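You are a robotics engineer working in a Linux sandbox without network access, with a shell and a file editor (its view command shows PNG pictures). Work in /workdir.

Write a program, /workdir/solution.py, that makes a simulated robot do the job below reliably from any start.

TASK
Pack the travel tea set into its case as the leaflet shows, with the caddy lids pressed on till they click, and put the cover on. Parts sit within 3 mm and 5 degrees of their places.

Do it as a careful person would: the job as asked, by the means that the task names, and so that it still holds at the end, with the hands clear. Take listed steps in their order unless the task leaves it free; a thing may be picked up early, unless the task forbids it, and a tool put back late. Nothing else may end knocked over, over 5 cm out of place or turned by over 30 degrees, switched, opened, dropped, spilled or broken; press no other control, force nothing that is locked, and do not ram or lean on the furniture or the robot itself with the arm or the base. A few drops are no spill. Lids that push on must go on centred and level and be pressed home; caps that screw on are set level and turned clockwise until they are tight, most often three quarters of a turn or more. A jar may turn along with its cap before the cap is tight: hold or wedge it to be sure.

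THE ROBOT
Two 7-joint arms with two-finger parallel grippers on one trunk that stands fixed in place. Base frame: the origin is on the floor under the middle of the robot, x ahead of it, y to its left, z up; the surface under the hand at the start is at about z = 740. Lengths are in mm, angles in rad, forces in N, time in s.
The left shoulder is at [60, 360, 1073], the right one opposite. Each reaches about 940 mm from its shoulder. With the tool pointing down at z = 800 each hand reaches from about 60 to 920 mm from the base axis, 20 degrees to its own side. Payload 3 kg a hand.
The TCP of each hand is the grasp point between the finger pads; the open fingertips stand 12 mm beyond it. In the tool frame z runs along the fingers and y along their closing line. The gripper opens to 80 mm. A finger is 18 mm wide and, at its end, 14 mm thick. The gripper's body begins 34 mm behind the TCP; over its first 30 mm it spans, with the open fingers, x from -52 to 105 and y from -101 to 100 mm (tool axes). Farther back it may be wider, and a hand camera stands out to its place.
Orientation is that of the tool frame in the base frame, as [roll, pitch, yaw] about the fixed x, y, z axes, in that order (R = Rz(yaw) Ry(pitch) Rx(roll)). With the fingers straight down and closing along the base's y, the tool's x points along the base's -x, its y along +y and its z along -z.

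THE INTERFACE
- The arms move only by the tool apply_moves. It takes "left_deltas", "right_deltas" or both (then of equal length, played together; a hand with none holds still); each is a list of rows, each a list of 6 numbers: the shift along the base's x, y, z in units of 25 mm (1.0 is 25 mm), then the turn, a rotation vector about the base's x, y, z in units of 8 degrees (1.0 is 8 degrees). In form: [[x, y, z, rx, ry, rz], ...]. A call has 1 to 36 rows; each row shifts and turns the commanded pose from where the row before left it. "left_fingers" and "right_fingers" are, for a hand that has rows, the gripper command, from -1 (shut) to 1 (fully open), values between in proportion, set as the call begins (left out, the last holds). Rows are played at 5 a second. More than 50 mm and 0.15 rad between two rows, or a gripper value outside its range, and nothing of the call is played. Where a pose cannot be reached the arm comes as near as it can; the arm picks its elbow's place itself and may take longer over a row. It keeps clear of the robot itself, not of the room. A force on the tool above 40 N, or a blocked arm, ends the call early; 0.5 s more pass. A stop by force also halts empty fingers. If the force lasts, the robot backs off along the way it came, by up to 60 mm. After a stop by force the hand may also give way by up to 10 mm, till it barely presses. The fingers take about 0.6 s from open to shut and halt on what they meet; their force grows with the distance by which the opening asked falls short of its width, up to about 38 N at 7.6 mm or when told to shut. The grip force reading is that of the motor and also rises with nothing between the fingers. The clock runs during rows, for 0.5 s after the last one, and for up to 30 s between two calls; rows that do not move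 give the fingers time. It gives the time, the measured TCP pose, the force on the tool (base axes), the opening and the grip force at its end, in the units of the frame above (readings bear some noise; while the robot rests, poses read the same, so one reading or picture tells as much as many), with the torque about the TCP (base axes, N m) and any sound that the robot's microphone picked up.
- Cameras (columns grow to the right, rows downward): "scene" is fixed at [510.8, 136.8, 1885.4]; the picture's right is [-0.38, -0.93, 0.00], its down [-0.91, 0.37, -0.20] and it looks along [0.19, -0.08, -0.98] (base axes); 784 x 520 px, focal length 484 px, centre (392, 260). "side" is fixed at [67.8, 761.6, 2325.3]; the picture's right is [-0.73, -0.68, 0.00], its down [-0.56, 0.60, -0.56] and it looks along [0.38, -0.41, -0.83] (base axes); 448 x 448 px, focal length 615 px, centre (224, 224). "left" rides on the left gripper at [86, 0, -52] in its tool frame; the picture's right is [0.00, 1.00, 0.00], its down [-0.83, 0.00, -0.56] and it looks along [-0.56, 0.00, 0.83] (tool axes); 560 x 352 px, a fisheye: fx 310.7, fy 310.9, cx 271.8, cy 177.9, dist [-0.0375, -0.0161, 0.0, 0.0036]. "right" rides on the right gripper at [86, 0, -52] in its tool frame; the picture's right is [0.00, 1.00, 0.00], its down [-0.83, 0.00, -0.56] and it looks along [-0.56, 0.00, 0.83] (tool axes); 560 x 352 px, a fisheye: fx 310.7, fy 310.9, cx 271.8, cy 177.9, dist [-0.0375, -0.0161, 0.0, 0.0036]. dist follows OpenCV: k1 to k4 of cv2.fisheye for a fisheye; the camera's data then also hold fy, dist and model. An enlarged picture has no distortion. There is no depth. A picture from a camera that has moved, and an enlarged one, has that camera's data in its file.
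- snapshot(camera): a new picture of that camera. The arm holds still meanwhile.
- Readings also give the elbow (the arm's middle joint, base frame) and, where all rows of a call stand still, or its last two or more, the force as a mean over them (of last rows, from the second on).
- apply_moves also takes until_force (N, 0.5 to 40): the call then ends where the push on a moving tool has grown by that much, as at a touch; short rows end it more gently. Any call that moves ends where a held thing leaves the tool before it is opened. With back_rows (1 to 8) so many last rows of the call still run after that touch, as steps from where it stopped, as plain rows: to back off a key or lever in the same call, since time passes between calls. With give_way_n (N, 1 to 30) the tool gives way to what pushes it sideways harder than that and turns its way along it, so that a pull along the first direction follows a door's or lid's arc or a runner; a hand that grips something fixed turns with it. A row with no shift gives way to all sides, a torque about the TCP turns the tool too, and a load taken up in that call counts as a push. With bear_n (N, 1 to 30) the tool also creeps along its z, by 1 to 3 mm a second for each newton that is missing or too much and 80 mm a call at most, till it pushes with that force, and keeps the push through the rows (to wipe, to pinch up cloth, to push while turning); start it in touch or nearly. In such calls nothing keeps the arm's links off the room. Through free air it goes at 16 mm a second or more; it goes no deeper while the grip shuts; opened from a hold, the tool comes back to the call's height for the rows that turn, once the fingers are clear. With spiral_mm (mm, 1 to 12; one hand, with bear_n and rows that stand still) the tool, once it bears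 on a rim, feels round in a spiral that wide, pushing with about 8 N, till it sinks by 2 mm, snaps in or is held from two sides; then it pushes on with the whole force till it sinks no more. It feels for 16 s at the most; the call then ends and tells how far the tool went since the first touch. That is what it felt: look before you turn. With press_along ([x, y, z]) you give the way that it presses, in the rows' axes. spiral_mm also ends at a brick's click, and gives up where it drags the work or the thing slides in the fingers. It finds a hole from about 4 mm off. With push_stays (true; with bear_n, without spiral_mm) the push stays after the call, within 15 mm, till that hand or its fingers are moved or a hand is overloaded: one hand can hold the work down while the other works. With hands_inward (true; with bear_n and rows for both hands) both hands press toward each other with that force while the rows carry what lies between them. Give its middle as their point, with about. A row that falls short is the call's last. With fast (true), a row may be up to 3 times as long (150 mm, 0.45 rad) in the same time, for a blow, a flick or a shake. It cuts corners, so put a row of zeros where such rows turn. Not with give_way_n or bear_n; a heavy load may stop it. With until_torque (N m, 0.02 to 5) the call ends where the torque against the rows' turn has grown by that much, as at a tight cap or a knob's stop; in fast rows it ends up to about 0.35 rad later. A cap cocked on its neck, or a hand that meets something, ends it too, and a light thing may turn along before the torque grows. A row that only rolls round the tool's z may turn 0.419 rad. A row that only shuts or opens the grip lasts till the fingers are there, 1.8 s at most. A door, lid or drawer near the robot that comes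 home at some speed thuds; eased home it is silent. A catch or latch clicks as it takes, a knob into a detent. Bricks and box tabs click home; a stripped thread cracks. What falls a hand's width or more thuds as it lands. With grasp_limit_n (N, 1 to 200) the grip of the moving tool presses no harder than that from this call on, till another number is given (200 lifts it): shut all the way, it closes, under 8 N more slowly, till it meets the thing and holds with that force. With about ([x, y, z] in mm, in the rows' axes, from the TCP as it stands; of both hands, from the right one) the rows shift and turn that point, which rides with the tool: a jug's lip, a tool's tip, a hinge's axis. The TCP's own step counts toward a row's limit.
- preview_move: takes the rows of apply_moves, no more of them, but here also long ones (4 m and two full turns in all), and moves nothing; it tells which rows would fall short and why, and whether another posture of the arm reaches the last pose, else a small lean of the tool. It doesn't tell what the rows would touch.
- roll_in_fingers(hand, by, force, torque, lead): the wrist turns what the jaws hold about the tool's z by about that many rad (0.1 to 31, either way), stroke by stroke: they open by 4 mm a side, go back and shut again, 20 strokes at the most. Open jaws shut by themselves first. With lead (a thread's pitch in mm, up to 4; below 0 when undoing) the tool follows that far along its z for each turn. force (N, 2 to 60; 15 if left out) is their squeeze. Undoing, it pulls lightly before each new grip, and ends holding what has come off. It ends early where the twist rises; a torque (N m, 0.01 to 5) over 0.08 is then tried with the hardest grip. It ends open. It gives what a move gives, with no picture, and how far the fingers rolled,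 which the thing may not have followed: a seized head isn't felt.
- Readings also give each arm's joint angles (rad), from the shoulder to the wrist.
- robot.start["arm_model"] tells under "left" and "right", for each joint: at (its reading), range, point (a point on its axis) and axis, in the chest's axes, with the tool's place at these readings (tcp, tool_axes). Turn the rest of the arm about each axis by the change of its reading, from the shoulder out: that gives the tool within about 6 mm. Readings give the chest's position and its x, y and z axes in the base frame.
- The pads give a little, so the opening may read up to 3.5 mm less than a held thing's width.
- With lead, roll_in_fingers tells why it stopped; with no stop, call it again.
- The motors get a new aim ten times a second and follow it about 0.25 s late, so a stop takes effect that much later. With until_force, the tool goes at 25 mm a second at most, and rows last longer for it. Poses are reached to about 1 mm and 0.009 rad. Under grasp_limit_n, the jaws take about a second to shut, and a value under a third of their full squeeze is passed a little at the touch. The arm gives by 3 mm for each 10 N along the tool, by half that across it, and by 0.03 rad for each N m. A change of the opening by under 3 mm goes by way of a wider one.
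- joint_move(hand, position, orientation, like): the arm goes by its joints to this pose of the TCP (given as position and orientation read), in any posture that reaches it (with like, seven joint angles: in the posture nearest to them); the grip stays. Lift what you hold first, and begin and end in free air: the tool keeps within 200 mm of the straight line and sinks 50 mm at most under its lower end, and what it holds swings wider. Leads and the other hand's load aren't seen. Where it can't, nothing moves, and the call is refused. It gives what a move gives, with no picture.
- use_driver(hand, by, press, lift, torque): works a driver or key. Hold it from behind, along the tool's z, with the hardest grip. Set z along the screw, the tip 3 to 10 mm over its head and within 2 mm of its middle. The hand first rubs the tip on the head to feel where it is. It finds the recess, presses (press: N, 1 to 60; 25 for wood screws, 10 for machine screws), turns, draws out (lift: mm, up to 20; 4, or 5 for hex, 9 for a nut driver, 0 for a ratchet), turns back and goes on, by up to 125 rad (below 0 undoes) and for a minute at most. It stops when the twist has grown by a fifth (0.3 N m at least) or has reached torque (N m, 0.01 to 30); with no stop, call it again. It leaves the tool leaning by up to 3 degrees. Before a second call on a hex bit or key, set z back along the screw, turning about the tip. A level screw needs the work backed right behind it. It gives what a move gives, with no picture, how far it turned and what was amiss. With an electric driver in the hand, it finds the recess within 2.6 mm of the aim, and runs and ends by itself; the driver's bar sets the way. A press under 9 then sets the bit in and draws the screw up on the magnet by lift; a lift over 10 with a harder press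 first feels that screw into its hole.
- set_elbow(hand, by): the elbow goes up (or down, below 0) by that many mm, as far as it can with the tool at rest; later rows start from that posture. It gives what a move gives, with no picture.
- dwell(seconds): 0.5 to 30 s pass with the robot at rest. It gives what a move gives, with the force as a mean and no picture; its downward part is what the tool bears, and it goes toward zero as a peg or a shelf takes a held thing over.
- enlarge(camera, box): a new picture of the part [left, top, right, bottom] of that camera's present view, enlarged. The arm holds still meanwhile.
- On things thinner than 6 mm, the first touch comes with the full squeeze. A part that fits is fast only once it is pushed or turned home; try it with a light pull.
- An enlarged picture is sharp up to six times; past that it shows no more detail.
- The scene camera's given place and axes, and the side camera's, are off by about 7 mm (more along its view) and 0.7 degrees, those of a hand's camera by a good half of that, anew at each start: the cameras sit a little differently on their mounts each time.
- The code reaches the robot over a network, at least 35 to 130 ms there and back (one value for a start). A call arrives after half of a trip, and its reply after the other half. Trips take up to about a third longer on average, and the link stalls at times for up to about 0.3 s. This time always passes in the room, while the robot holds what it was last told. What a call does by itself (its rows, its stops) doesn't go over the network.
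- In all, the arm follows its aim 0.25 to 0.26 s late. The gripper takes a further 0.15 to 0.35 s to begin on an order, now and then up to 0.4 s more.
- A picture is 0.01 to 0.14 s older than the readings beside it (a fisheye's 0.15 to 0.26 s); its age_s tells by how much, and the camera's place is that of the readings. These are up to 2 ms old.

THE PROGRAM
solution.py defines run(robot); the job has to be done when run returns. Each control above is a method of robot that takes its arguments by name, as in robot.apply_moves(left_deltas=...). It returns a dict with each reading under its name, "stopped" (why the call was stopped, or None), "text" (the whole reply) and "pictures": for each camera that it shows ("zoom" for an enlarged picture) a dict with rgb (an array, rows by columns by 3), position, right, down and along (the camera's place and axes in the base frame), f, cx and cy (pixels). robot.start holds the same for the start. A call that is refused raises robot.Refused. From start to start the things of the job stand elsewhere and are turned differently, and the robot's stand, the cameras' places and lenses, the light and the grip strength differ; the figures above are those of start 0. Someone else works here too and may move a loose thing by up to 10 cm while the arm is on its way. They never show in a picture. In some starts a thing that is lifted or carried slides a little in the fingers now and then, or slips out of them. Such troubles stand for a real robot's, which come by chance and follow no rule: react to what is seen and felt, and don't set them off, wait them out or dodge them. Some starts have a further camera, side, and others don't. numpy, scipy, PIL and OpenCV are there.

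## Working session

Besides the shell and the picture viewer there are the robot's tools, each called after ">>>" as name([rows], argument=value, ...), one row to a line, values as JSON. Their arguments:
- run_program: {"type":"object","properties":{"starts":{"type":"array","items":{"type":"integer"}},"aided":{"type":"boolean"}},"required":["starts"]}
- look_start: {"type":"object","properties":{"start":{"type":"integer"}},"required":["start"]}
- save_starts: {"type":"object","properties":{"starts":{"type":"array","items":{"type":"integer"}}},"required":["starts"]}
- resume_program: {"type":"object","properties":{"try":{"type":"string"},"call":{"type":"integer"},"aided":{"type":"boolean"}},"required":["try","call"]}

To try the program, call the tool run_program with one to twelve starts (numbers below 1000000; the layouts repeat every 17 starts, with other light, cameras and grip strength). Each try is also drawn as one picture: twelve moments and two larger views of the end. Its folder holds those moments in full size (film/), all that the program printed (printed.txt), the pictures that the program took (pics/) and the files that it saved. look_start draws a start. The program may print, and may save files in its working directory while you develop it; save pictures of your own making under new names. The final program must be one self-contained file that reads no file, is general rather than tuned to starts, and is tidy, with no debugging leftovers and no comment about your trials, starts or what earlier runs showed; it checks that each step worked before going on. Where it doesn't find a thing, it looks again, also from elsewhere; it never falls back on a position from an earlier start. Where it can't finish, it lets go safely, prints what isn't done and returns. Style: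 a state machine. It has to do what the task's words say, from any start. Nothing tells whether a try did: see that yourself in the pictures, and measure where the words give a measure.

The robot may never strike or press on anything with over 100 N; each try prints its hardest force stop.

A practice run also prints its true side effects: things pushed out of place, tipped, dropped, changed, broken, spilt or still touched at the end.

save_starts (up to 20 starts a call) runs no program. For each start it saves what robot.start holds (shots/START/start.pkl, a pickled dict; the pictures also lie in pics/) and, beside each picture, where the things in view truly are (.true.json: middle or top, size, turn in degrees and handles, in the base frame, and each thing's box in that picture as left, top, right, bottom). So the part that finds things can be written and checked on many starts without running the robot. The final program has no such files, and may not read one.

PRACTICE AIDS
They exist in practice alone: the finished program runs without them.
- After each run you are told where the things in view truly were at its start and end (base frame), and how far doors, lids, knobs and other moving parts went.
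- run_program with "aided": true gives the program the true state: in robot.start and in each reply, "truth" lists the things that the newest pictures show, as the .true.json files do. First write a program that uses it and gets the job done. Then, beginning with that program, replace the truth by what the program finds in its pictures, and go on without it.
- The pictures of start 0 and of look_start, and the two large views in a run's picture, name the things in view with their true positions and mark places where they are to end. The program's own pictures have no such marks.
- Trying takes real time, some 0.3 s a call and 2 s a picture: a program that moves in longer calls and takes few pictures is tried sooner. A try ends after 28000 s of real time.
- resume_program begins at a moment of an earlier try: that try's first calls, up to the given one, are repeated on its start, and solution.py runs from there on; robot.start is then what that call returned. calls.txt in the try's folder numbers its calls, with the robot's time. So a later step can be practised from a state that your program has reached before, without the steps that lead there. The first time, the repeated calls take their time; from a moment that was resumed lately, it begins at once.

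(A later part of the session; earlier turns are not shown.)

>>> run_program(starts=[17,24,19,22,28,18,25,29,30,31,32,33], aided=true)

```text
start 17: the program did not end by itself; ended at 651 s after 331 calls; force stops 0; side effects: none; picture: runs/018_start17/film.png
truly, at the start (base frame, mm): tea case middle [787.0, -55.0, 758.0], turned -91.0 degrees; small teapot middle [946.0, -303.0, 765.0], turned -47.0 degrees; tall infuser middle [937.0, -440.0, 761.0], turned -89.0 degrees; small teapot lid middle [812.0, -280.0, 753.0], turned -81.0 degrees; tea pitcher middle [818.0, -369.0, 769.0], turned -96.0 degrees; shallow strainer middle [794.0, -505.0, 753.0], turned -85.0 degrees; tasting cup middle [675.0, 156.0, 756.0], turned -106.0 degrees; tasting cup middle [667.0, 232.0, 756.0], turned -91.0 degrees; tasting cup middle [637.0, 335.0, 756.0], turned -119.0 degrees; tasting cup middle [771.0, 141.0, 756.0], turned -77.0 degrees; tasting cup middle [748.0, 249.0, 756.0], turned -73.0 degrees; tasting cup middle [757.0, 343.0, 756.0], turned -92.0 degrees; red tea caddy middle [637.0, -174.0, 769.0], turned -100.0 degrees; blue tea caddy middle [736.0, -296.0, 769.0], turned -114.0 degrees; tea scoop middle [682.0, -457.0, 749.0], turned 1.0 degrees; case cover middle [925.0, 250.0, 799.0], turned -90.0 degrees
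truly, at the end (base frame, mm): tea case middle [787.0, -56.0, 758.0], turned -91.0 degrees; small teapot middle [943.0, -305.0, 765.0], turned -49.0 degrees; tall infuser middle [937.0, -440.0, 761.0], turned -89.0 degrees; small teapot lid middle [812.0, -280.0, 753.0], turned -81.0 degrees; tea pitcher middle [836.0, -90.0, 787.0], turned -91.0 degrees; shallow strainer middle [794.0, -505.0, 753.0], turned -85.0 degrees; tasting cup middle [732.0, 44.0, 774.0], turned -114.0 degrees; tasting cup middle [731.0, -23.0, 774.0], turned -107.0 degrees; tasting cup middle [731.0, -23.0, 783.0], turned -150.0 degrees; tasting cup middle [729.0, -90.0, 783.0], turned -108.0 degrees; tasting cup middle [730.0, -90.0, 774.0], turned -142.0 degrees; tasting cup middle [733.0, 43.0, 783.0], turned -116.0 degrees; red tea caddy middle [836.0, -160.0, 787.0], turned -100.0 degrees; blue tea caddy middle [735.0, -158.0, 787.0], turned -100.0 degrees; tea scoop middle [781.0, -27.0, 778.0], turned 89.0 degrees; case cover middle [925.0, 250.0, 799.0], turned -90.0 degrees

start 24: the program ran to its end; ended at 1031 s after 537 calls; force stops 0; side effects: none; picture: runs/018_start24/film.png
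truly, at the start (base frame, mm): tea case middle [774.0, -58.0, 758.0], turned -98.0 degrees; small teapot middle [922.0, -302.0, 765.0], turned -82.0 degrees; tall infuser middle [941.0, -447.0, 761.0], turned -124.0 degrees; small teapot lid middle [837.0, -279.0, 753.0], turned -95.0 degrees; tea pitcher middle [813.0, -371.0, 769.0], turned -107.0 degrees; shallow strainer middle [833.0, -469.0, 753.0], turned -112.0 degrees; tasting cup middle [661.0, 155.0, 756.0], turned -81.0 degrees; tasting cup middle [667.0, 241.0, 756.0], turned -78.0 degrees; tasting cup middle [634.0, 348.0, 756.0], turned -74.0 degrees; tasting cup middle [744.0, 161.0, 756.0], turned -100.0 degrees; tasting cup middle [771.0, 242.0, 756.0], turned -87.0 degrees; tasting cup middle [756.0, 354.0, 756.0], turned -82.0 degrees; red tea caddy middle [622.0, -191.0, 769.0], turned -85.0 degrees; blue tea caddy middle [758.0, -297.0, 769.0], turned -79.0 degrees; tea scoop middle [678.0, -452.0, 749.0], turned 9.0 degrees; case cover middle [918.0, 271.0, 799.0], turned -90.0 degrees
truly, at the end (base frame, mm): tea case middle [774.0, -59.0, 758.0], turned -98.0 degrees; small teapot middle [878.0, -244.0, 765.0], turned 29.0 degrees; tall infuser middle [941.0, -447.0, 761.0], turned -124.0 degrees; small teapot lid middle [837.0, -279.0, 753.0], turned -94.0 degrees; tea pitcher middle [820.0, -99.0, 787.0], turned -96.0 degrees; shallow strainer middle [833.0, -469.0, 753.0], turned -112.0 degrees; tasting cup middle [733.0, 46.0, 774.0], turned -88.0 degrees; tasting cup middle [714.0, -84.0, 774.0], turned -123.0 degrees; tasting cup middle [723.0, -22.0, 783.0], turned -104.0 degrees; tasting cup middle [723.0, -21.0, 774.0], turned -122.0 degrees; tasting cup middle [715.0,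 -85.0, 783.0], turned -132.0 degrees; tasting cup middle [731.0, 46.0, 783.0], turned -104.0 degrees; red tea caddy middle [810.0, -168.0, 787.0], turned -85.0 degrees; blue tea caddy middle [711.0, -155.0, 787.0], turned -51.0 degrees; tea scoop middle [773.0, -29.0, 778.0], turned 82.0 degrees; case cover middle [918.0, 271.0, 799.0], turned -90.0 degrees

start 19: the program ran to its end; ended at 352 s after 132 calls; force stops 0; side effects: none; picture: runs/018_start19/film.png
truly, at the start (base frame, mm): tea case middle [770.0, -52.0, 758.0], turned -88.0 degrees; small teapot middle [939.0, -234.0, 765.0], turned -77.0 degrees; tall infuser middle [904.0, -394.0, 761.0], turned -112.0 degrees; small teapot lid middle [827.0, -248.0, 753.0], turned -79.0 degrees; tea pitcher middle [806.0, -341.0, 769.0], turned -95.0 degrees; shallow strainer middle [823.0, -443.0, 753.0], turned -78.0 degrees; tasting cup middle [640.0, 170.0, 756.0], turned -96.0 degrees; tasting cup middle [677.0, 242.0, 756.0], turned -93.0 degrees; tasting cup middle [675.0, 338.0, 756.0], turned -105.0 degrees; tasting cup middle [761.0, 174.0, 756.0], turned -80.0 degrees; tasting cup middle [765.0, 255.0, 756.0], turned -89.0 degrees; tasting cup middle [753.0, 327.0, 756.0], turned -93.0 degrees; red tea caddy middle [717.0, -264.0, 769.0], turned -105.0 degrees; blue tea caddy middle [717.0, -356.0, 769.0], turned -93.0 degrees; tea scoop middle [705.0, -460.0, 749.0], turned 23.0 degrees; case cover middle [912.0, 264.0, 799.0], turned -89.0 degrees
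truly, at the end (base frame, mm): tea case middle [770.0, -52.0, 758.0], turned -88.0 degrees; small teapot middle [934.0, -166.0, 765.0], turned -69.0 degrees; tall infuser middle [904.0, -394.0, 761.0], turned -112.0 degrees; small teapot lid middle [827.0, -248.0, 753.0], turned -79.0 degrees; tea pitcher middle [806.0, -341.0, 769.0], turned -95.0 degrees; shallow strainer middle [823.0, -443.0, 753.0], turned -78.0 degrees; tasting cup middle [640.0, 170.0, 756.0], turned -96.0 degrees; tasting cup middle [677.0, 242.0, 756.0], turned -93.0 degrees; tasting cup middle [675.0, 338.0, 756.0], turned -105.0 degrees; tasting cup middle [761.0, 174.0, 756.0], turned -80.0 degrees; tasting cup middle [765.0, 255.0, 756.0], turned -89.0 degrees; tasting cup middle [753.0, 327.0, 756.0], turned -93.0 degrees; red tea caddy middle [717.0, -264.0, 769.0], turned -105.0 degrees; blue tea caddy middle [717.0, -356.0, 769.0], turned -93.0 degrees; tea scoop middle [765.0, -28.0, 782.0], turned 91.0 degrees; case cover middle [912.0, 264.0, 799.0], turned -89.0 degrees

start 22: the program ran to its end; ended at 702 s after 320 calls; force stops 0; side effects: none; picture: runs/018_start22/film.png
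truly, at the start (base frame, mm): tea case middle [771.0, -59.0, 758.0], turned -82.0 degrees; small teapot middle [950.0, -256.0, 765.0], turned -72.0 degrees; tall infuser middle [945.0, -415.0, 761.0], turned -71.0 degrees; small teapot lid middle [796.0, -273.0, 753.0], turned -89.0 degrees; tea pitcher middle [833.0, -365.0, 769.0], turned -111.0 degrees; shallow strainer middle [819.0, -460.0, 753.0], turned -61.0 degrees; tasting cup middle [640.0, 171.0, 756.0], turned -98.0 degrees; tasting cup middle [701.0, 247.0, 756.0], turned -87.0 degrees; tasting cup middle [626.0, 365.0, 756.0], turned -83.0 degrees; tasting cup middle [748.0, 167.0, 756.0], turned -106.0 degrees; tasting cup middle [771.0, 246.0, 756.0], turned -90.0 degrees; tasting cup middle [740.0, 346.0, 756.0], turned -65.0 degrees; red tea caddy middle [710.0, -275.0, 769.0], turned -90.0 degrees; blue tea caddy middle [744.0, -362.0, 769.0], turned -106.0 degrees; tea scoop middle [680.0, -469.0, 749.0], turned -21.0 degrees; case cover middle [912.0, 259.0, 799.0], turned -89.0 degrees
truly, at the end (base frame, mm): tea case middle [771.0, -59.0, 758.0], turned -82.0 degrees; small teapot middle [978.0, -254.0, 765.0], turned -93.0 degrees; tall infuser middle [810.0, -385.0, 761.0], turned -143.0 degrees; small teapot lid middle [761.0, -260.0, 753.0], turned -88.0 degrees; tea pitcher middle [826.0, -84.0, 787.0], turned -80.0 degrees; shallow strainer middle [819.0, -460.0, 753.0], turned -61.0 degrees; tasting cup middle [702.0, 30.0, 774.0], turned -105.0 degrees; tasting cup middle [712.0, -35.0, 774.0], turned -109.0 degrees; tasting cup middle [711.0, -35.0, 783.0], turned -113.0 degrees; tasting cup middle [719.0, -100.0, 783.0], turned -129.0 degrees; tasting cup middle [719.0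, -100.0, 774.0], turned 165.0 degrees; tasting cup middle [701.0, 31.0, 783.0], turned -95.0 degrees; red tea caddy middle [834.0, -154.0, 787.0], turned -82.0 degrees; blue tea caddy middle [736.0, -167.0, 787.0], turned -91.0 degrees; tea scoop middle [761.0, -31.0, 778.0], turned 98.0 degrees; case cover middle [912.0, 259.0, 799.0], turned -89.0 degrees

start 28: the program ran to its end; ended at 719 s after 332 calls; force stops 0; side effects: none; picture: runs/018_start28/film.png
truly, at the start (base frame, mm): tea case middle [763.0, -64.0, 758.0], turned -91.0 degrees; small teapot middle [948.0, -275.0, 765.0], turned -103.0 degrees; tall infuser middle [924.0, -434.0, 761.0], turned -83.0 degrees; small teapot lid middle [850.0, -279.0, 753.0], turned -113.0 degrees; tea pitcher middle [808.0, -368.0, 769.0], turned -115.0 degrees; shallow strainer middle [773.0, -506.0, 753.0], turned -79.0 degrees; tasting cup middle [669.0, 132.0, 756.0], turned -82.0 degrees; tasting cup middle [662.0, 224.0, 756.0], turned -110.0 degrees; tasting cup middle [662.0, 374.0, 756.0], turned -94.0 degrees; tasting cup middle [772.0, 148.0, 756.0], turned -105.0 degrees; tasting cup middle [766.0, 245.0, 756.0], turned -93.0 degrees; tasting cup middle [766.0, 375.0, 756.0], turned -77.0 degrees; red tea caddy middle [730.0, -269.0, 769.0], turned -98.0 degrees; blue tea caddy middle [725.0, -366.0, 769.0], turned -95.0 degrees; tea scoop middle [662.0, -476.0, 749.0], turned 27.0 degrees; case cover middle [925.0, 250.0, 799.0], turned -90.0 degrees
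truly, at the end (base frame, mm): tea case middle [763.0, -64.0, 758.0], turned -91.0 degrees; small teapot middle [970.0, -262.0, 765.0], turned -96.0 degrees; tall infuser middle [860.0, -461.0, 761.0], turned -70.0 degrees; small teapot lid middle [759.0, -311.0, 753.0], turned -113.0 degrees; tea pitcher middle [812.0, -100.0, 787.0], turned -91.0 degrees; shallow strainer middle [773.0, -506.0, 753.0], turned -79.0 degrees; tasting cup middle [709.0, 34.0, 774.0], turned -91.0 degrees; tasting cup middle [708.0, -31.0, 774.0], turned -127.0 degrees; tasting cup middle [710.0, 35.0, 783.0], turned -125.0 degrees; tasting cup middle [706.0, -96.0, 783.0], turned -145.0 degrees; tasting cup middle [706.0, -96.0, 774.0], turned 175.0 degrees; tasting cup middle [707.0, -32.0, 783.0], turned -108.0 degrees; red tea caddy middle [811.0, -168.0, 787.0], turned -92.0 degrees; blue tea caddy middle [709.0, -166.0, 787.0], turned -81.0 degrees; tea scoop middle [759.0, -35.0, 778.0], turned 89.0 degrees; case cover middle [925.0, 250.0, 799.0], turned -90.0 degrees

start 18: the program ran to its end; ended at 720 s after 353 calls; force stops 0; side effects: none; picture: runs/018_start18/film.png
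truly, at the start (base frame, mm): tea case middle [741.0, -70.0, 758.0], turned -90.0 degrees; small teapot middle [919.0, -213.0, 765.0], turned -64.0 degrees; tall infuser middle [903.0, -364.0, 761.0], turned -86.0 degrees; small teapot lid middle [825.0, -264.0, 753.0], turned -88.0 degrees; tea pitcher middle [821.0, -372.0, 769.0], turned -81.0 degrees; shallow strainer middle [884.0, -478.0, 753.0], turned -62.0 degrees; tasting cup middle [635.0, 171.0, 756.0], turned -90.0 degrees; tasting cup middle [663.0, 257.0, 756.0], turned -77.0 degrees; tasting cup middle [643.0, 348.0, 756.0], turned -111.0 degrees; tasting cup middle [753.0, 157.0, 756.0], turned -102.0 degrees; tasting cup middle [759.0, 231.0, 756.0], turned -95.0 degrees; tasting cup middle [761.0, 363.0, 756.0], turned -102.0 degrees; red tea caddy middle [743.0, -265.0, 769.0], turned -102.0 degrees; blue tea caddy middle [719.0, -330.0, 769.0], turned -86.0 degrees; tea scoop middle [732.0, -446.0, 749.0], turned 14.0 degrees; case cover middle [918.0, 298.0, 799.0], turned -92.0 degrees
truly, at the end (base frame, mm): tea case middle [741.0, -70.0, 758.0], turned -90.0 degrees; small teapot middle [791.0, -2.0, 783.0], turned -90.0 degrees; tall infuser middle [791.0, -3.0, 795.0], turned -53.0 degrees; small teapot lid middle [792.0, -3.0, 824.0], turned -73.0 degrees; tea pitcher middle [791.0, -104.0, 787.0], turned -89.0 degrees; shallow strainer middle [792.0, -104.0, 811.0], turned -32.0 degrees; tasting cup middle [685.0, 29.0, 774.0], turned -98.0 degrees; tasting cup middle [686.0, -103.0, 774.0], turned -107.0 degrees; tasting cup middle [686.0, 29.0, 783.0], turned -140.0 degrees; tasting cup middle [685.0, -38.0, 774.0], turned -125.0 degrees; tasting cup middle [686.0, -105.0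, 783.0], turned -124.0 degrees; tasting cup middle [685.0, -38.0, 783.0], turned -155.0 degrees; red tea caddy middle [792.0, -172.0, 787.0], turned -94.0 degrees; blue tea caddy middle [692.0, -173.0, 787.0], turned -71.0 degrees; tea scoop middle [735.0, -39.0, 778.0], turned 90.0 degrees; case cover middle [741.0, -70.0, 825.0], turned -90.0 degrees

start 25: the program ran to its end; ended at 942 s after 405 calls; force stops 1, the hardest at 40 N; side effects: none; picture: runs/018_start25/film.png
truly, at the start (base frame, mm): tea case middle [715.0, -61.0, 758.0], turned -86.0 degrees; small teapot middle [929.0, -281.0, 765.0], turned -74.0 degrees; tall infuser middle [939.0, -466.0, 761.0], turned -116.0 degrees; small teapot lid middle [813.0, -254.0, 753.0], turned -90.0 degrees; tea pitcher middle [817.0, -346.0, 769.0], turned -75.0 degrees; shallow strainer middle [838.0, -444.0, 753.0], turned -106.0 degrees; tasting cup middle [647.0, 145.0, 756.0], turned -89.0 degrees; tasting cup middle [675.0, 244.0, 756.0], turned -78.0 degrees; tasting cup middle [630.0, 350.0, 756.0], turned -100.0 degrees; tasting cup middle [731.0, 156.0, 756.0], turned -79.0 degrees; tasting cup middle [752.0, 242.0, 756.0], turned -90.0 degrees; tasting cup middle [733.0, 335.0, 756.0], turned -106.0 degrees; red tea caddy middle [739.0, -282.0, 769.0], turned -98.0 degrees; blue tea caddy middle [744.0, -387.0, 769.0], turned -89.0 degrees; tea scoop middle [681.0, -474.0, 749.0], turned 38.0 degrees; case cover middle [912.0, 257.0, 799.0], turned -89.0 degrees
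truly, at the end (base frame, mm): tea case middle [786.0, -63.0, 758.0], turned -87.0 degrees; small teapot middle [975.0, -241.0, 765.0], turned -141.0 degrees; tall infuser middle [939.0, -466.0, 761.0], turned -116.0 degrees; small teapot lid middle [813.0, -254.0, 753.0], turned -90.0 degrees; tea pitcher middle [840.0, -93.0, 787.0], turned -88.0 degrees; shallow strainer middle [838.0, -444.0, 753.0], turned -106.0 degrees; tasting cup middle [729.0, -34.0, 774.0], turned -108.0 degrees; tasting cup middle [732.0, -100.0, 774.0], turned -120.0 degrees; tasting cup middle [729.0, -36.0, 783.0], turned -128.0 degrees; tasting cup middle [724.0, 31.0, 774.0], turned -91.0 degrees; tasting cup middle [732.0, -101.0, 783.0], turned -117.0 degrees; tasting cup middle [726.0, 31.0, 783.0], turned -133.0 degrees; red tea caddy middle [841.0, -164.0, 787.0], turned -95.0 degrees; blue tea caddy middle [742.0, -170.0, 787.0], turned -71.0 degrees; tea scoop middle [779.0, -35.0, 778.0], turned 93.0 degrees; case cover middle [912.0, 257.0, 799.0], turned -89.0 degrees

start 29: the program ran to its end; ended at 836 s after 398 calls; force stops 1, the hardest at 40 N; side effects: none; picture: runs/018_start29/film.png
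truly, at the start (base frame, mm): tea case middle [759.0, -60.0, 758.0], turned -94.0 degrees; small teapot middle [941.0, -304.0, 765.0], turned -63.0 degrees; tall infuser middle [907.0, -450.0, 761.0], turned -80.0 degrees; small teapot lid middle [837.0, -249.0, 753.0], turned -94.0 degrees; tea pitcher middle [829.0, -346.0, 769.0], turned -115.0 degrees; shallow strainer middle [808.0, -464.0, 753.0], turned -75.0 degrees; tasting cup middle [652.0, 153.0, 756.0], turned -83.0 degrees; tasting cup middle [682.0, 260.0, 756.0], turned -92.0 degrees; tasting cup middle [649.0, 369.0, 756.0], turned -62.0 degrees; tasting cup middle [775.0, 165.0, 756.0], turned -107.0 degrees; tasting cup middle [774.0, 260.0, 756.0], turned -98.0 degrees; tasting cup middle [755.0, 339.0, 756.0], turned -101.0 degrees; red tea caddy middle [752.0, -251.0, 769.0], turned -87.0 degrees; blue tea caddy middle [721.0, -319.0, 769.0], turned -66.0 degrees; tea scoop middle [703.0, -453.0, 749.0], turned -1.0 degrees; case cover middle [925.0, 250.0, 799.0], turned -90.0 degrees
truly, at the end (base frame, mm): tea case middle [759.0, -60.0, 758.0], turned -94.0 degrees; small teapot middle [982.0, -349.0, 765.0], turned -36.0 degrees; tall infuser middle [760.0, -410.0, 761.0], turned -36.0 degrees; small teapot lid middle [759.0, -285.0, 753.0], turned -93.0 degrees; tea pitcher middle [805.0, -98.0, 787.0], turned -93.0 degrees; shallow strainer middle [808.0, -464.0, 753.0], turned -75.0 degrees; tasting cup middle [709.0, 43.0, 774.0], turned -87.0 degrees; tasting cup middle [704.0, -24.0, 774.0], turned -111.0 degrees; tasting cup middle [705.0, -25.0, 783.0], turned -96.0 degrees; tasting cup middle [699.0, -90.0, 783.0], turned -148.0 degrees; tasting cup middle [700.0, -89.0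, 774.0], turned 160.0 degrees; tasting cup middle [710.0, 42.0, 783.0], turned -127.0 degrees; red tea caddy middle [800.0, -166.0, 787.0], turned -84.0 degrees; blue tea caddy middle [702.0, -161.0, 787.0], turned -55.0 degrees; tea scoop middle [755.0, -30.0, 778.0], turned 85.0 degrees; case cover middle [925.0, 250.0, 799.0], turned -90.0 degrees

start 30: the program ran to its end; ended at 713 s after 342 calls; force stops 0; side effects: none; picture: runs/018_start30/film.png
truly, at the start (base frame, mm): tea case middle [723.0, -63.0, 758.0], turned -82.0 degrees; small teapot middle [911.0, -251.0, 765.0], turned -83.0 degrees; tall infuser middle [936.0, -429.0, 761.0], turned -123.0 degrees; small teapot lid middle [827.0, -266.0, 753.0], turned -99.0 degrees; tea pitcher middle [802.0, -359.0, 769.0], turned -74.0 degrees; shallow strainer middle [809.0, -470.0, 753.0], turned -90.0 degrees; tasting cup middle [682.0, 165.0, 756.0], turned -64.0 degrees; tasting cup middle [661.0, 249.0, 756.0], turned -101.0 degrees; tasting cup middle [694.0, 370.0, 756.0], turned -73.0 degrees; tasting cup middle [763.0, 166.0, 756.0], turned -89.0 degrees; tasting cup middle [758.0, 248.0, 756.0], turned -95.0 degrees; tasting cup middle [785.0, 359.0, 756.0], turned -96.0 degrees; red tea caddy middle [744.0, -258.0, 769.0], turned -96.0 degrees; blue tea caddy middle [725.0, -352.0, 769.0], turned -98.0 degrees; tea scoop middle [709.0, -472.0, 749.0], turned 20.0 degrees; case cover middle [925.0, 250.0, 799.0], turned -90.0 degrees
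truly, at the end (base frame, mm): tea case middle [723.0, -63.0, 758.0], turned -82.0 degrees; small teapot middle [764.0, 11.0, 783.0], turned -83.0 degrees; tall infuser middle [764.0, 10.0, 795.0], turned -157.0 degrees; small teapot lid middle [764.0, 11.0, 824.0], turned -78.0 degrees; tea pitcher middle [778.0, -89.0, 787.0], turned -80.0 degrees; shallow strainer middle [778.0, -90.0, 811.0], turned -59.0 degrees; tasting cup middle [654.0, 27.0, 774.0], turned -79.0 degrees; tasting cup middle [664.0, -38.0, 774.0], turned -123.0 degrees; tasting cup middle [655.0, 26.0, 783.0], turned -102.0 degrees; tasting cup middle [664.0, -39.0, 783.0], turned -118.0 degrees; tasting cup middle [673.0, -103.0, 774.0], turned -176.0 degrees; tasting cup middle [673.0, -104.0, 783.0], turned -133.0 degrees; red tea caddy middle [788.0, -158.0, 787.0], turned -87.0 degrees; blue tea caddy middle [689.0, -171.0, 787.0], turned -75.0 degrees; tea scoop middle [714.0, -34.0, 778.0], turned 98.0 degrees; case cover middle [722.0, -64.0, 825.0], turned -82.0 degrees

start 31: the program ran to its end; ended at 739 s after 338 calls; force stops 0; side effects: none; picture: runs/018_start31/film.png
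truly, at the start (base frame, mm): tea case middle [727.0, -53.0, 758.0], turned -87.0 degrees; small teapot middle [944.0, -284.0, 765.0], turned -100.0 degrees; tall infuser middle [903.0, -480.0, 761.0], turned -113.0 degrees; small teapot lid middle [852.0, -243.0, 753.0], turned -78.0 degrees; tea pitcher middle [819.0, -337.0, 769.0], turned -90.0 degrees; shallow strainer middle [805.0, -435.0, 753.0], turned -97.0 degrees; tasting cup middle [668.0, 159.0, 756.0], turned -60.0 degrees; tasting cup middle [658.0, 248.0, 756.0], turned -63.0 degrees; tasting cup middle [661.0, 356.0, 756.0], turned -69.0 degrees; tasting cup middle [750.0, 170.0, 756.0], turned -82.0 degrees; tasting cup middle [773.0, 247.0, 756.0], turned -92.0 degrees; tasting cup middle [764.0, 347.0, 756.0], turned -107.0 degrees; red tea caddy middle [752.0, -240.0, 769.0], turned -79.0 degrees; blue tea caddy middle [750.0, -350.0, 769.0], turned -87.0 degrees; tea scoop middle [701.0, -488.0, 749.0], turned -23.0 degrees; case cover middle [925.0, 250.0, 799.0], turned -90.0 degrees
truly, at the end (base frame, mm): tea case middle [727.0, -53.0, 758.0], turned -87.0 degrees; small teapot middle [981.0, -284.0, 765.0], turned -55.0 degrees; tall infuser middle [903.0, -480.0, 761.0], turned -113.0 degrees; small teapot lid middle [760.0, -336.0, 753.0], turned -86.0 degrees; tea pitcher middle [780.0, -85.0, 787.0], turned -85.0 degrees; shallow strainer middle [805.0, -435.0, 753.0], turned -97.0 degrees; tasting cup middle [665.0, 42.0, 774.0], turned -72.0 degrees; tasting cup middle [670.0, -24.0, 774.0], turned -83.0 degrees; tasting cup middle [666.0, 41.0, 783.0], turned -96.0 degrees; tasting cup middle [673.0, -89.0, 774.0], turned -161.0 degrees; tasting cup middle [675.0, -90.0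, 783.0], turned -120.0 degrees; tasting cup middle [670.0, -24.0, 783.0], turned -143.0 degrees; red tea caddy middle [783.0, -155.0, 787.0], turned -76.0 degrees; blue tea caddy middle [682.0, -158.0, 787.0], turned -69.0 degrees; tea scoop middle [721.0, -22.0, 778.0], turned 93.0 degrees; case cover middle [925.0, 250.0, 799.0], turned -90.0 degrees

start 32: the program ran to its end; ended at 853 s after 398 calls; force stops 0; side effects: none; picture: runs/018_start32/film.png
truly, at the start (base frame, mm): tea case middle [787.0, -63.0, 758.0], turned -93.0 degrees; small teapot middle [935.0, -316.0, 765.0], turned -72.0 degrees; tall infuser middle [902.0, -451.0, 761.0], turned -57.0 degrees; small teapot lid middle [830.0, -270.0, 753.0], turned -92.0 degrees; tea pitcher middle [826.0, -363.0, 769.0], turned -93.0 degrees; shallow strainer middle [820.0, -469.0, 753.0], turned -79.0 degrees; tasting cup middle [631.0, 36.0, 756.0], turned -87.0 degrees; tasting cup middle [645.0, 201.0, 756.0], turned -118.0 degrees; tasting cup middle [670.0, 294.0, 756.0], turned -99.0 degrees; tasting cup middle [740.0, 143.0, 756.0], turned -73.0 degrees; tasting cup middle [753.0, 234.0, 756.0], turned -70.0 degrees; tasting cup middle [745.0, 318.0, 756.0], turned -82.0 degrees; red tea caddy middle [729.0, -273.0, 769.0], turned -98.0 degrees; blue tea caddy middle [739.0, -355.0, 769.0], turned -99.0 degrees; tea scoop middle [687.0, -433.0, 749.0], turned 15.0 degrees; case cover middle [913.0, 241.0, 799.0], turned -89.0 degrees
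truly, at the end (base frame, mm): tea case middle [787.0, -63.0, 758.0], turned -93.0 degrees; small teapot middle [985.0, -313.0, 765.0], turned -111.0 degrees; tall infuser middle [786.0, -409.0, 761.0], turned -28.0 degrees; small teapot lid middle [760.0, -285.0, 753.0], turned -92.0 degrees; tea pitcher middle [836.0, -100.0, 787.0], turned -93.0 degrees; shallow strainer middle [820.0, -469.0, 753.0], turned -79.0 degrees; tasting cup middle [737.0, 37.0, 774.0], turned -83.0 degrees; tasting cup middle [729.0, -94.0, 774.0], turned -137.0 degrees; tasting cup middle [737.0, 38.0, 783.0], turned -117.0 degrees; tasting cup middle [734.0, -28.0, 774.0], turned -91.0 degrees; tasting cup middle [730.0, -93.0, 783.0], turned -103.0 degrees; tasting cup middle [734.0, -29.0, 783.0], turned -116.0 degrees; red tea caddy middle [831.0, -169.0, 787.0], turned -92.0 degrees; blue tea caddy middle [730.0, -164.0, 787.0], turned -80.0 degrees; tea scoop middle [783.0, -32.0, 778.0], turned 87.0 degrees; case cover middle [913.0, 241.0, 799.0], turned -89.0 degrees

start 33: the program ran to its end; ended at 944 s after 507 calls; force stops 0; side effects: none; picture: runs/018_start33/film.png
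truly, at the start (base frame, mm): tea case middle [784.0, -54.0, 758.0], turned -94.0 degrees; small teapot middle [930.0, -287.0, 765.0], turned -66.0 degrees; tall infuser middle [917.0, -418.0, 761.0], turned -52.0 degrees; small teapot lid middle [813.0, -246.0, 753.0], turned -93.0 degrees; tea pitcher middle [812.0, -335.0, 769.0], turned -93.0 degrees; shallow strainer middle [830.0, -481.0, 753.0], turned -80.0 degrees; tasting cup middle [630.0, 118.0, 756.0], turned -88.0 degrees; tasting cup middle [674.0, 244.0, 756.0], turned -111.0 degrees; tasting cup middle [680.0, 331.0, 756.0], turned -89.0 degrees; tasting cup middle [703.0, 149.0, 756.0], turned -88.0 degrees; tasting cup middle [777.0, 172.0, 756.0], turned -95.0 degrees; tasting cup middle [762.0, 334.0, 756.0], turned -97.0 degrees; red tea caddy middle [732.0, -264.0, 769.0], turned -106.0 degrees; blue tea caddy middle [714.0, -338.0, 769.0], turned -90.0 degrees; tea scoop middle [686.0, -456.0, 749.0], turned -12.0 degrees; case cover middle [919.0, 260.0, 799.0], turned -90.0 degrees
truly, at the end (base frame, mm): tea case middle [784.0, -54.0, 758.0], turned -94.0 degrees; small teapot middle [933.0, -384.0, 773.0], turned -48.0 degrees; tall infuser middle [916.0, -437.0, 761.0], turned -56.0 degrees; small teapot lid middle [813.0, -246.0, 753.0], turned -93.0 degrees; tea pitcher middle [833.0, -91.0, 787.0], turned -89.0 degrees; shallow strainer middle [830.0, -481.0, 753.0], turned -80.0 degrees; tasting cup middle [731.0, -19.0, 774.0], turned -100.0 degrees; tasting cup middle [726.0, -85.0, 774.0], turned -137.0 degrees; tasting cup middle [730.0, -19.0, 783.0], turned -116.0 degrees; tasting cup middle [735.0, 47.0, 774.0], turned -91.0 degrees; tasting cup middle [725.0, -85.0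, 783.0], turned -145.0 degrees; tasting cup middle [736.0, 48.0, 783.0], turned -124.0 degrees; red tea caddy middle [826.0, -161.0, 787.0], turned -102.0 degrees; blue tea caddy middle [728.0, -153.0, 787.0], turned -71.0 degrees; tea scoop middle [782.0, -23.0, 778.0], turned 86.0 degrees; case cover middle [919.0, 260.0, 799.0], turned -90.0 degrees
```

```bash
cd /workdir; for s in 17 22 28 31; do echo "=== $s"; grep -m1 -A22 'plan right teapot at' runs/018_start$s/log.txt | cut -c1-215; done
```

```text
=== 17
  plan right teapot at[ 946.  -303.8  740.3] to[ 860.  -335.   740.3] cost12.7 TUG grasp[-1.3 -1.3 59. ] open78.0 cpu17.2
APPROACH 
  c266 t503.0 r n36 d[ 108.4 -213.9  -25.9] -> [ 944.5 -303.3  834. ] ytl[177.9  38.1   0. ] F[-0.5  0.1 -0.2] w77.8 g0.1 {'right_fingers': 0.95}  
  c267 t503.9 r n2 d[0. 0. 0.] -> [ 944.5 -302.9  833.6] ytl[177.8  38.2   0. ] F[0.2 0.8 0.6] w77.8 g0.0 {'right_fingers': 0.95}  
  f067_approach_teapot c268 ok=True m0.87 at[ 946.4 -303.9  740.3] yaw-46.86 lean0.0 moved[ 0.4 -0.   0. ] [-0.  0.  0.] free[ 0.2 -0.1  0.7] [-0.1 -0.2  0. ] m0.87>0.89
GRASP 
  c270 t508.8 r n2 d[  0.   -0.9 -27.1] -> [ 945.2 -304.8  807.3] ytl[177.9  37.9  -0.1] F[ 0.7 -0.3  0. ] w77.8 g0.0   
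  c271 t509.7 r n2 d[-0.7  1.  -0.8] -> [ 944.4 -303.2  807.1] ytl[177.9  37.9  -0.1] F[-0.5 -1.  -0.6] w77.8 g0.2   
  c272 t510.9 r n3 d[ 0.1 -0.6 -7.8] -> [ 944.1 -303.4  799. ] ytl[177.9  37.9  -0.1] F[-0.3  0.1 -0.1] w77.8 g0.1 {'until_force': 7.0}  
  c273 t513.2 r n6 d[0. 0. 0.] -> [ 944.5 -303.4  803.1] ytl[178.3  38.1   0. ] F[0.4 0.7 4.7] w47.8 g25.2 {'grasp_limit_n': 30.0, 'right_fingers': -1.0}  
## grasp: the fingers closed to 48 mm on the teapot
RECOVER 
  c274 t514.3 r n5 d[ 0.  0. 60.] -> [ 944.2 -303.9  813.7] ytl[178.2  38.4   0.2] F[-1.   0.1  0.9] w0.0 g20.6  STOP row 3 (right hand): the held thing left the tool; the commanded p 
## recover: the right arm stopped in row 3 (right hand): the held thing left the tool; the commanded pose is now the measured one
RECOVER 
  c275 t515.8 r n5 d[ 0.  0. 60.] -> [ 943.3 -302.9  870.4] ytl[178.3  38.1   0.1] F[ 0.2  0.2 -0.1] w0.0 g20.3   
SURVEY 
  c276 t523.7 r n36 d[-511.8 -121.9  157.6] -> [ 430.8 -425.2 1028.2] ytl[ 7.1  1.6 -0. ] F[-0.1  0.3  0.1] w79.7 g0.1 {'right_fingers': 1.0}  
  c277 t524.7 r n2 d[-21.5  -5.1   5. ] -> [ 409.9 -430.7 1033.3] ytl[-0.2  0.   0.3] F[-0.7 -0.1  0.6] w79.7 g0.2 {'right_fingers': 1.0}  
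  f068_survey_case cNone ok=True m0.90 at[786.6 -56.2 740.3] yaw-91.09 lean0.0 moved[-0.2 -0.2  0. ] [ 0.  -0.   0.1] free[-0.1 -0.2  0.9] [-0.2 -0.4 -0. ] m0.90>0.95
  cover [925.7 249.6 740.3] 90 m0.87; teapot [ 946.6 -303.6  740.3] -47 m0.91; strainer [ 793.1 -504.7  740.3] -0 m0.80; infuser [ 936.  -439.7  740.3] -0 m0.80; teapot lid [ 811.9 -280.   740.3] 0 m0.77
CHOOSE 
  plan right teapot at[ 946.6 -303.6  740.3] to[ 860.  -335.   740.3] cost12.6 TUG grasp[-1.3 -1.3 59. ] open78.0 cpu20.7
=== 22
  plan right teapot at[ 950.4 -256.5  740.2] to[ 885.  -285.   740.2] cost12.1 TUG grasp[-1.5 -5.6 59. ] open78.0 cpu11.5
APPROACH 
  c247 t489.6 r n36 d[ 120.3 -170.7  -25.1] -> [ 945.  -257.4  835.8] ytl[182.7  38.2   0.3] F[ 0.2 -0.2  0.4] w77.7 g0.1 {'right_fingers': 0.95}  
  f068_approach_teapot c248 ok=True m0.73 at[ 950.3 -256.   740.2] yaw-72.16 lean0.0 moved[-0.1  0.5  0. ] [-0.   0.   0.1] free[0.5 0.  1.3] [ 0.  -0.4 -0.1] m0.73>0.83
GRASP 
  c250 t493.6 r n2 d[ -0.6   1.1 -29.4] -> [ 943.7 -255.   805.9] ytl[182.7  38.   -0.1] F[ 1.2 -0.1  0.3] w77.7 g0.2   
  c251 t494.5 r n2 d[ 0.7 -1.3  0.5] -> [ 945.1 -256.4  806.9] ytl[182.7  38.   -0.1] F[ 0.8  0.1 -0.5] w77.7 g0.1   
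  c252 t495.7 r n3 d[-0.7  0.1 -7.7] -> [ 944.1 -255.5  799.4] ytl[182.7  38.   -0.1] F[-0.3  1.  -0.6] w77.7 g0.1 {'until_force': 7.0}  
  c253 t496.6 r n2 d[ 0.3 -0.8 -0.2] -> [ 945.  -256.4  799.7] ytl[182.7  38.   -0.1] F[-0.4 -0.2 -0.2] w77.7 g0.1   
  c254 t498.9 r n6 d[0. 0. 0.] -> [ 944.5 -257.5  799.7] ytl[182.9  38.   -0.3] F[ 0.7 -0.2  2. ] w16.6 g0.2 {'grasp_limit_n': 30.0, 'right_fingers': -1.0} STOP row 3 (right hand): the held thing left the tool; the 
## grasp: the fingers closed to 17 mm on the teapot
RECOVER 
  c255 t500.4 r n5 d[ 0.  0. 60.] -> [ 943.6 -256.8  857.9] ytl[182.8  37.9  -0.2] F[0.2 0.  0.4] w0.1 g28.9   
SURVEY 
  c256 t508.2 r n36 d[-512.1 -166.1  170.2] -> [ 432.3 -422.5 1027.9] ytl[7.4 1.2 0.1] F[-0.1 -0.1  0.3] w80.2 g0.1 {'right_fingers': 1.0}  
  c257 t509.2 r n2 d[-21.5  -7.    5. ] -> [ 409.9 -430.1 1032.6] ytl[-0.1 -0.4  0.1] F[ 1.  -1.   0.6] w80.2 g0.1 {'right_fingers': 1.0}  
  f069_survey_case cNone ok=True m0.95 at[771.3 -59.  740.2] yaw-82.19 lean0.0 moved[ 0.2 -0.1  0. ] [ 0.  -0.  -0.1] free[-0.2  0.4  1.1] [ 0.3 -0.2  0.1] m0.95>0.96
  teapot [ 977.8 -255.2  740.2] -93 m0.94; cover [912.3 258.  740.2] 91 m0.69; strainer [ 819.6 -461.   740.2] -0 m0.87; infuser [ 944.7 -415.4  740.2] -0 m0.77; teapot lid [ 796.  -273.7  740.2] 0 m0.68
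CHOOSE 
  plan right infuser at[ 944.7 -415.4  740.2] to[ 810.  -385.   740.2] cost8.0 LIFT grasp[-1.8  0.2 50.5] open62.2 cpu20.2
APPROACH 
  c264 t547.8 r n36 d[ 533.    15.  -204.1] -> [ 943.5 -416.6  828.2] ytl[172.7  38.2   0.1] F[-1.2  0.7 -0.3] w61.9 g0.1 {'right_fingers': 0.5550000000000002}  
  c265 t548.7 r n2 d[0. 0. 0.] -> [ 943.6 -416.3  828.3] ytl[172.4  38.3   0.1] F[ 0.3 -0.2  0.3] w61.9 g0.0 {'right_fingers': 0.5550000000000002}  
=== 28
  plan right teapot at[ 946.8 -274.9  740.3] to[ 910.  -310.   740.3] cost12.1 TUG grasp[ 0.5 -1.8 59. ] open78.0 cpu7.7
APPROACH 
  c240 t461.2 r n36 d[ 133.  -174.8  -25.4] -> [ 944.8 -274.1  836.8] ytl[182.1  38.3   0.3] F[0.1 0.  0.4] w77.6 g0.2 {'right_fingers': 0.95}  
  c241 t462.2 r n2 d[0. 0. 0.] -> [ 945.1 -274.1  836. ] ytl[181.9  38.3   0.3] F[-0.4  0.4 -0.1] w77.6 g0.1 {'right_fingers': 0.95}  
  f067_approach_teapot c242 ok=True m0.89 at[ 947.6 -275.3  740.3] yaw-103.04 lean0.0 moved[-0.2 -0.4  0. ] [0. 0. 0.] free[0.1 0.1 0.5] [ 0.2 -0.  -0.1] m0.89>0.89
GRASP 
  c244 t466.8 r n2 d[  0.7  -1.3 -29.5] -> [ 946.3 -275.7  805.9] ytl[182.   37.9   0. ] F[-0.7 -0.3  0.9] w77.6 g0.0   
  c245 t468.0 r n3 d[-0.5  0.3 -6.6] -> [ 945.8 -275.4  799.7] ytl[182.   37.9   0. ] F[-1.2 -0.1  0.4] w77.6 g0.1 {'until_force': 7.0}  
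  c246 t470.1 r n6 d[0. 0. 0.] -> [ 946.8 -276.6  804.2] ytl[181.8  38.2  -0.3] F[ 0.  -1.5  6.1] w0.0 g15.1 {'grasp_limit_n': 30.0, 'right_fingers': -1.0}  
## grasp: the fingers closed to 0 mm on the teapot
RECOVER 
  c247 t471.7 r n5 d[ 0.  0. 60.] -> [ 946.1 -274.9  859. ] ytl[182.   37.9  -0.3] F[ 0.6  0.3 -0.1] w0.0 g15.1   
SURVEY 
  c248 t479.5 r n36 d[-514.5 -148.8  168.9] -> [ 431.6 -423.6 1028.7] ytl[7.3 1.4 0. ] F[ 0.3 -0.1  0. ] w79.6 g0.0 {'right_fingers': 1.0}  
  c249 t480.5 r n2 d[-21.6  -6.2   5. ] -> [ 410.  -430.7 1033.2] ytl[-0.  -0.1  0.2] F[-0.3  0.1  0.3] w79.6 g0.0 {'right_fingers': 1.0}  
  f068_survey_case cNone ok=True m0.90 at[762.3 -64.2 740.3] yaw-91.46 lean0.0 moved[-0.5  0.3  0. ] [ 0. -0.  0.] free[-0.4 -0.8  2.2] [-0.3 -0.1 -0. ] m0.90>0.90
  cover [924.6 250.7 740.3] 90 m0.90; teapot [ 946.1 -258.4  740.3] -109 m0.93; strainer [ 772.4 -504.4  740.3] 0 m0.82; infuser [ 922.3 -433.4  740.3] -0 m0.82; teapot lid [ 848.7 -278.1  740.3] 0 m0.78
CHOOSE 
  plan right teapot at[ 946.1 -258.4  740.3] to[ 910.  -310.   740.3] cost12.6 TUG grasp[ 0.5 -1.8 59. ] open78.0 cpu14.3
APPROACH 
  c256 t512.4 r n36 d[ 534.3  172.4 -197.7] -> [ 944.2 -257.2  836. ] ytl[176.4  37.9   0.2] F[-0.2  0.7 -0.2] w79.6 g0.0 {'right_fingers': 0.95}  
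  c257 t513.4 r n2 d[0. 0. 0.] -> [ 943.9 -257.3  835.3] ytl[176.3  38.    0.2] F[ 0.1  0.3 -0.4] w79.6 g0.0 {'right_fingers': 0.95}  
  f069_approach_teapot c258 ok=True m0.86 at[ 946.9 -258.8  740.3] yaw-109.13 lean0.0 moved[-0.3 -0.4  0. ] [0. 0. 0.] free[0.1 0.1 0.6] [ 0.2 -0.  -0.1] m0.86>0.87
=== 31
  plan right teapot at[ 943.7 -284.1  740.2] to[ 910.  -285.   740.2] cost11.9 TUG grasp[ 0.5 -1.8 59. ] open78.0 cpu11.0
APPROACH 
  c269 t537.7 r n35 d[ 162.8 -200.1  -25.5] -> [ 943.  -284.9  833. ] ytl[184.8  38.2  -0.1] F[-0.1  0.2  0.6] w78.3 g0.0 {'right_fingers': 0.95}  
  f069_approach_teapot c270 ok=True m0.86 at[ 943.7 -284.7  740.2] yaw-100.25 lean0.0 moved[0.  0.4 0. ] [ 0. -0. -0.] free[0.2 0.1 0.3] [ 0.1 -0.3 -0. ] m0.86>0.85
GRASP 
  c272 t541.9 r n2 d[ -1.1   0.1 -26.6] -> [ 941.9 -285.6  808. ] ytl[184.7  37.8   0.3] F[ 0.2 -0.7 -0.6] w78.3 g0.0   
  c273 t542.9 r n2 d[-0.   0.8 -1.6] -> [ 942.1 -284.4  807.3] ytl[184.7  37.8   0.3] F[ 0.  -0.1 -0.5] w78.3 g0.0   
  c274 t544.1 r n3 d[-0.2 -0.4 -8.1] -> [ 941.3 -283.8  798.9] ytl[184.8  38.2  -0.1] F[0.1 0.1 0.2] w78.3 g0.1 {'until_force': 7.0}  
  c275 t545.2 r n2 d[ 0.6 -1.   0.3] -> [ 942.9 -285.3  799.2] ytl[184.8  38.2  -0.1] F[0.9 0.2 0.3] w78.3 g0.1   
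  c276 t546.2 r n2 d[-1.   0.5 -0. ] -> [ 941.5 -285.5  798.9] ytl[184.8  38.2  -0.1] F[-0.3  0.3  0.2] w78.3 g0.1   
  c277 t548.4 r n6 d[0. 0. 0.] -> [ 940.9 -286.4  797.6] ytl[184.8  37.9  -0.2] F[-0.7 -0.3  0.4] w20.0 g0.0 {'grasp_limit_n': 30.0, 'right_fingers': -1.0} STOP row 1 (right hand): the held thing left the tool; the 
## grasp: the fingers closed to 20 mm on the teapot
RECOVER 
  c278 t550.0 r n5 d[ 0.  0. 60.] -> [ 940.9 -286.2  857.3] ytl[184.7  37.9  -0.1] F[-0.6  0.1 -0.2] w0.1 g23.9   
SURVEY 
  c279 t557.9 r n36 d[-499.3 -135.2  168.3] -> [ 440.9 -421.2 1026.4] ytl[10.9  2.1  0.3] F[ 0.3  0.3 -0.1] w79.8 g0.1 {'right_fingers': 1.0}  
  c280 t559.1 r n3 d[-31.5  -8.5   7.3] -> [ 409.8 -430.4 1033.7] ytl[-0.1  0.1  0.3] F[ 0.5  0.  -0.3] w79.8 g0.1 {'right_fingers': 1.0}  
  f070_survey_case cNone ok=True m0.95 at[727.4 -53.2 740.2] yaw-87.18 lean0.0 moved[-0.   0.2  0. ] [ 0. -0.  0.] free[-0.2 -0.5  1.6] [ 0.1 -0.1  0. ] m0.95>0.98
  cover [924.9 250.4 740.2] 90 m0.85; teapot [ 980.7 -283.7  740.2] -55 m0.84; strainer [ 805.  -434.2  740.2] -0 m0.78; infuser [ 903.1 -478.8  740.2] -0 m0.81; teapot lid [ 852.3 -242.3  740.2] 0 m0.75
CHOOSE 
  plan right teapot lid at[ 852.3 -242.3  740.2] to[ 760.  -335.   740.2] cost1.2 LIFT grasp[-0.4  0.  29.6] open28.0 cpu21.9
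APPROACH 
  c287 t595.6 r n18 d[ 442.1  188.1 -222.9] -> [ 853.  -241.9  813.2] ytl[ 0.2 -7.9 -0.1] F[-0.3  0.3  0.2] w27.9 g0.1 {'right_fingers': -0.30000000000000004}  
```

```bash
cd /workdir && for s in 17 24 19 22 28 18 25 29 30 31 32 33; do echo "== $s"; grep -E '^## [a-z_]+:|^## (spiral|correct|Not|The)|TRUTH|Error' runs/018_start$s/log.txt | cut -c1-110 | uniq -c | head -14; done; cat runs/018_start17/printed.txt | tail -5
```

```text
== 17
      1 ## spiral at 3.3
      1 ## grasp: the fingers closed to 48 mm on the teapot
      1 ## recover: the right arm stopped in row 3 (right hand): the held thing left the tool; the commanded pose is n
      1 ## grasp: the fingers closed to 48 mm on the teapot
      1 ## recover: the right arm stopped in row 3 (right hand): the held thing left the tool; the commanded pose is n
      1 ## tug: the teapot did not slide freely
== 24
      1 ## approach: the blue caddy is not where it was
      1   TRUTH new place blue tea caddy [ 753. -360.  770.]
      1 ## spiral at 6.9
      1 ## grasp: the fingers closed to 0 mm on the teapot
     12 ## survey: not found: teapot lid
      1 ## Not done: teapot, strainer, infuser, teapot lid, cover
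== 19
      1 ## carry: the right arm stopped in row 24 (right hand): the held thing left the tool; the commanded pose is no
      3 ## choose: no way to take the scoop
      1 ## grasp: the fingers closed to 0 mm on the teapot
      2 ## choose: no way to take the scoop
      1 ## Not done: scoop, lower cup 1, lower cup 2, lower cup 3, upper cup 1, upper cup 2, upper cup 3, blue caddy, 
== 22
      1 ## spiral at 17.5
      1 ## grasp: the fingers closed to 17 mm on the teapot
      1   TRUTH new place small teapot [ 978. -254.  765.]
      1   TRUTH new place tall infuser [ 810. -385.  761.]
      5 ## choose: no way to take the teapot
      1 ## Not done: teapot, strainer, infuser, teapot lid, cover
== 28
      1 ## grasp: the fingers closed to 0 mm on the teapot
      1   TRUTH new place small teapot [ 947. -259.  765.]
      1 ## grasp: the fingers closed to 0 mm on the teapot
      1   TRUTH new place small teapot [ 953. -273.  765.]
      1 ## grasp: the fingers closed to 0 mm on the teapot
      1   TRUTH new place small teapot [ 970. -262.  765.]
      1   TRUTH new place small teapot lid [ 759. -311.  753.]
      3 ## choose: no way to take the teapot
      1 ## Not done: teapot, strainer, infuser, teapot lid, cover
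== 18
      1 ## spiral at 3.6
      1 ## approach: the cup is not where it was
      1   TRUTH new place tasting cup [669. 171. 756.]
      1 ## The tea set is packed and the cover is on.
== 25
      1 ## calibrate: the cork is not where it was seen
      1   TRUTH new place tea case [786. -63. 758.]
      1 ## correct pitcher
      1 ## grasp: the fingers closed to 9 mm on the teapot
      1   TRUTH new place small teapot [ 940. -270.  765.]
      1 ## grasp: the fingers closed to 0 mm on the teapot
      1   TRUTH new place small teapot [ 943. -252.  765.]
      1 ## grasp: the fingers closed to 0 mm on the teapot
      1   TRUTH new place small teapot [ 945. -236.  765.]
      2 ## grasp: the fingers closed to 0 mm on the teapot
      1   TRUTH new place small teapot [ 947. -217.  765.]
      1 ## grasp: the fingers closed to 0 mm on the teapot
      1   TRUTH new place small teapot [ 953. -243.  765.]
      1 ## grasp: the fingers closed to 0 mm on the teapot
== 29
      1 ## grasp: the fingers closed to 22 mm on the teapot
      1   TRUTH new place small teapot [ 948. -323.  765.]
      1 ## grasp: the fingers closed to 6 mm on the teapot
      1   TRUTH new place small teapot [ 956. -331.  765.]
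      1 ## grasp: the fingers closed to 10 mm on the teapot
      1   TRUTH new place small teapot [ 964. -350.  765.]
      1 ## grasp: the fingers closed to 0 mm on the teapot
      1   TRUTH new place small teapot [ 982. -349.  765.]
      1   TRUTH new place tall infuser [ 760. -410.  761.]
      2 ## choose: no way to take the teapot
      1 ## Not done: teapot, strainer, infuser, teapot lid, cover
== 30
      2 ## approach: the scoop is not where it was
      1 ## spiral at 3.1
      1 ## The tea set is packed and the cover is on.
== 31
      1 ## approach: the scoop is not where it was
      1   TRUTH new place tea scoop [ 794. -488.  749.]
      1 ## grasp: the fingers closed to 20 mm on the teapot
      1   TRUTH new place small teapot [ 981. -284.  765.]
      6 ## choose: no way to take the teapot
      1 ## Not done: teapot, strainer, infuser, teapot lid, cover
== 32
      1 ## carry: the left arm stopped in row 7 (left hand): the held thing left the tool; the commanded pose is now t
      1   TRUTH new place tasting cup [752. 335. 756.]
      1 ## carry: the right arm stopped in row 10 (right hand): the held thing left the tool; the commanded pose is no
      1   TRUTH new place red tea caddy [ 726. -251.  769.]
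      1 ## grasp: the fingers closed to 0 mm on the teapot
      1   TRUTH new place small teapot [ 964. -314.  765.]
      1 ## grasp: the fingers closed to 0 mm on the teapot
      1   TRUTH new place small teapot [ 985. -313.  765.]
      1   TRUTH new place tall infuser [ 786. -409.  761.]
      4 ## choose: no way to take the teapot
      1 ## Not done: teapot, strainer, infuser, teapot lid, cover
== 33
      1 ## approach: the scoop is not where it was
      1   TRUTH new place tea scoop [ 665. -541.  749.]
      1 ## grasp: the fingers closed to 0 mm on the teapot
      1   TRUTH new place small teapot [ 931. -303.  765.]
      1 ## grasp: the fingers closed to 0 mm on the teapot
      1 ## grasp: the fingers closed to 2 mm on the teapot
      8 ## survey: not found: teapot
      1 ## Not done: teapot, strainer, infuser, teapot lid, cover
```

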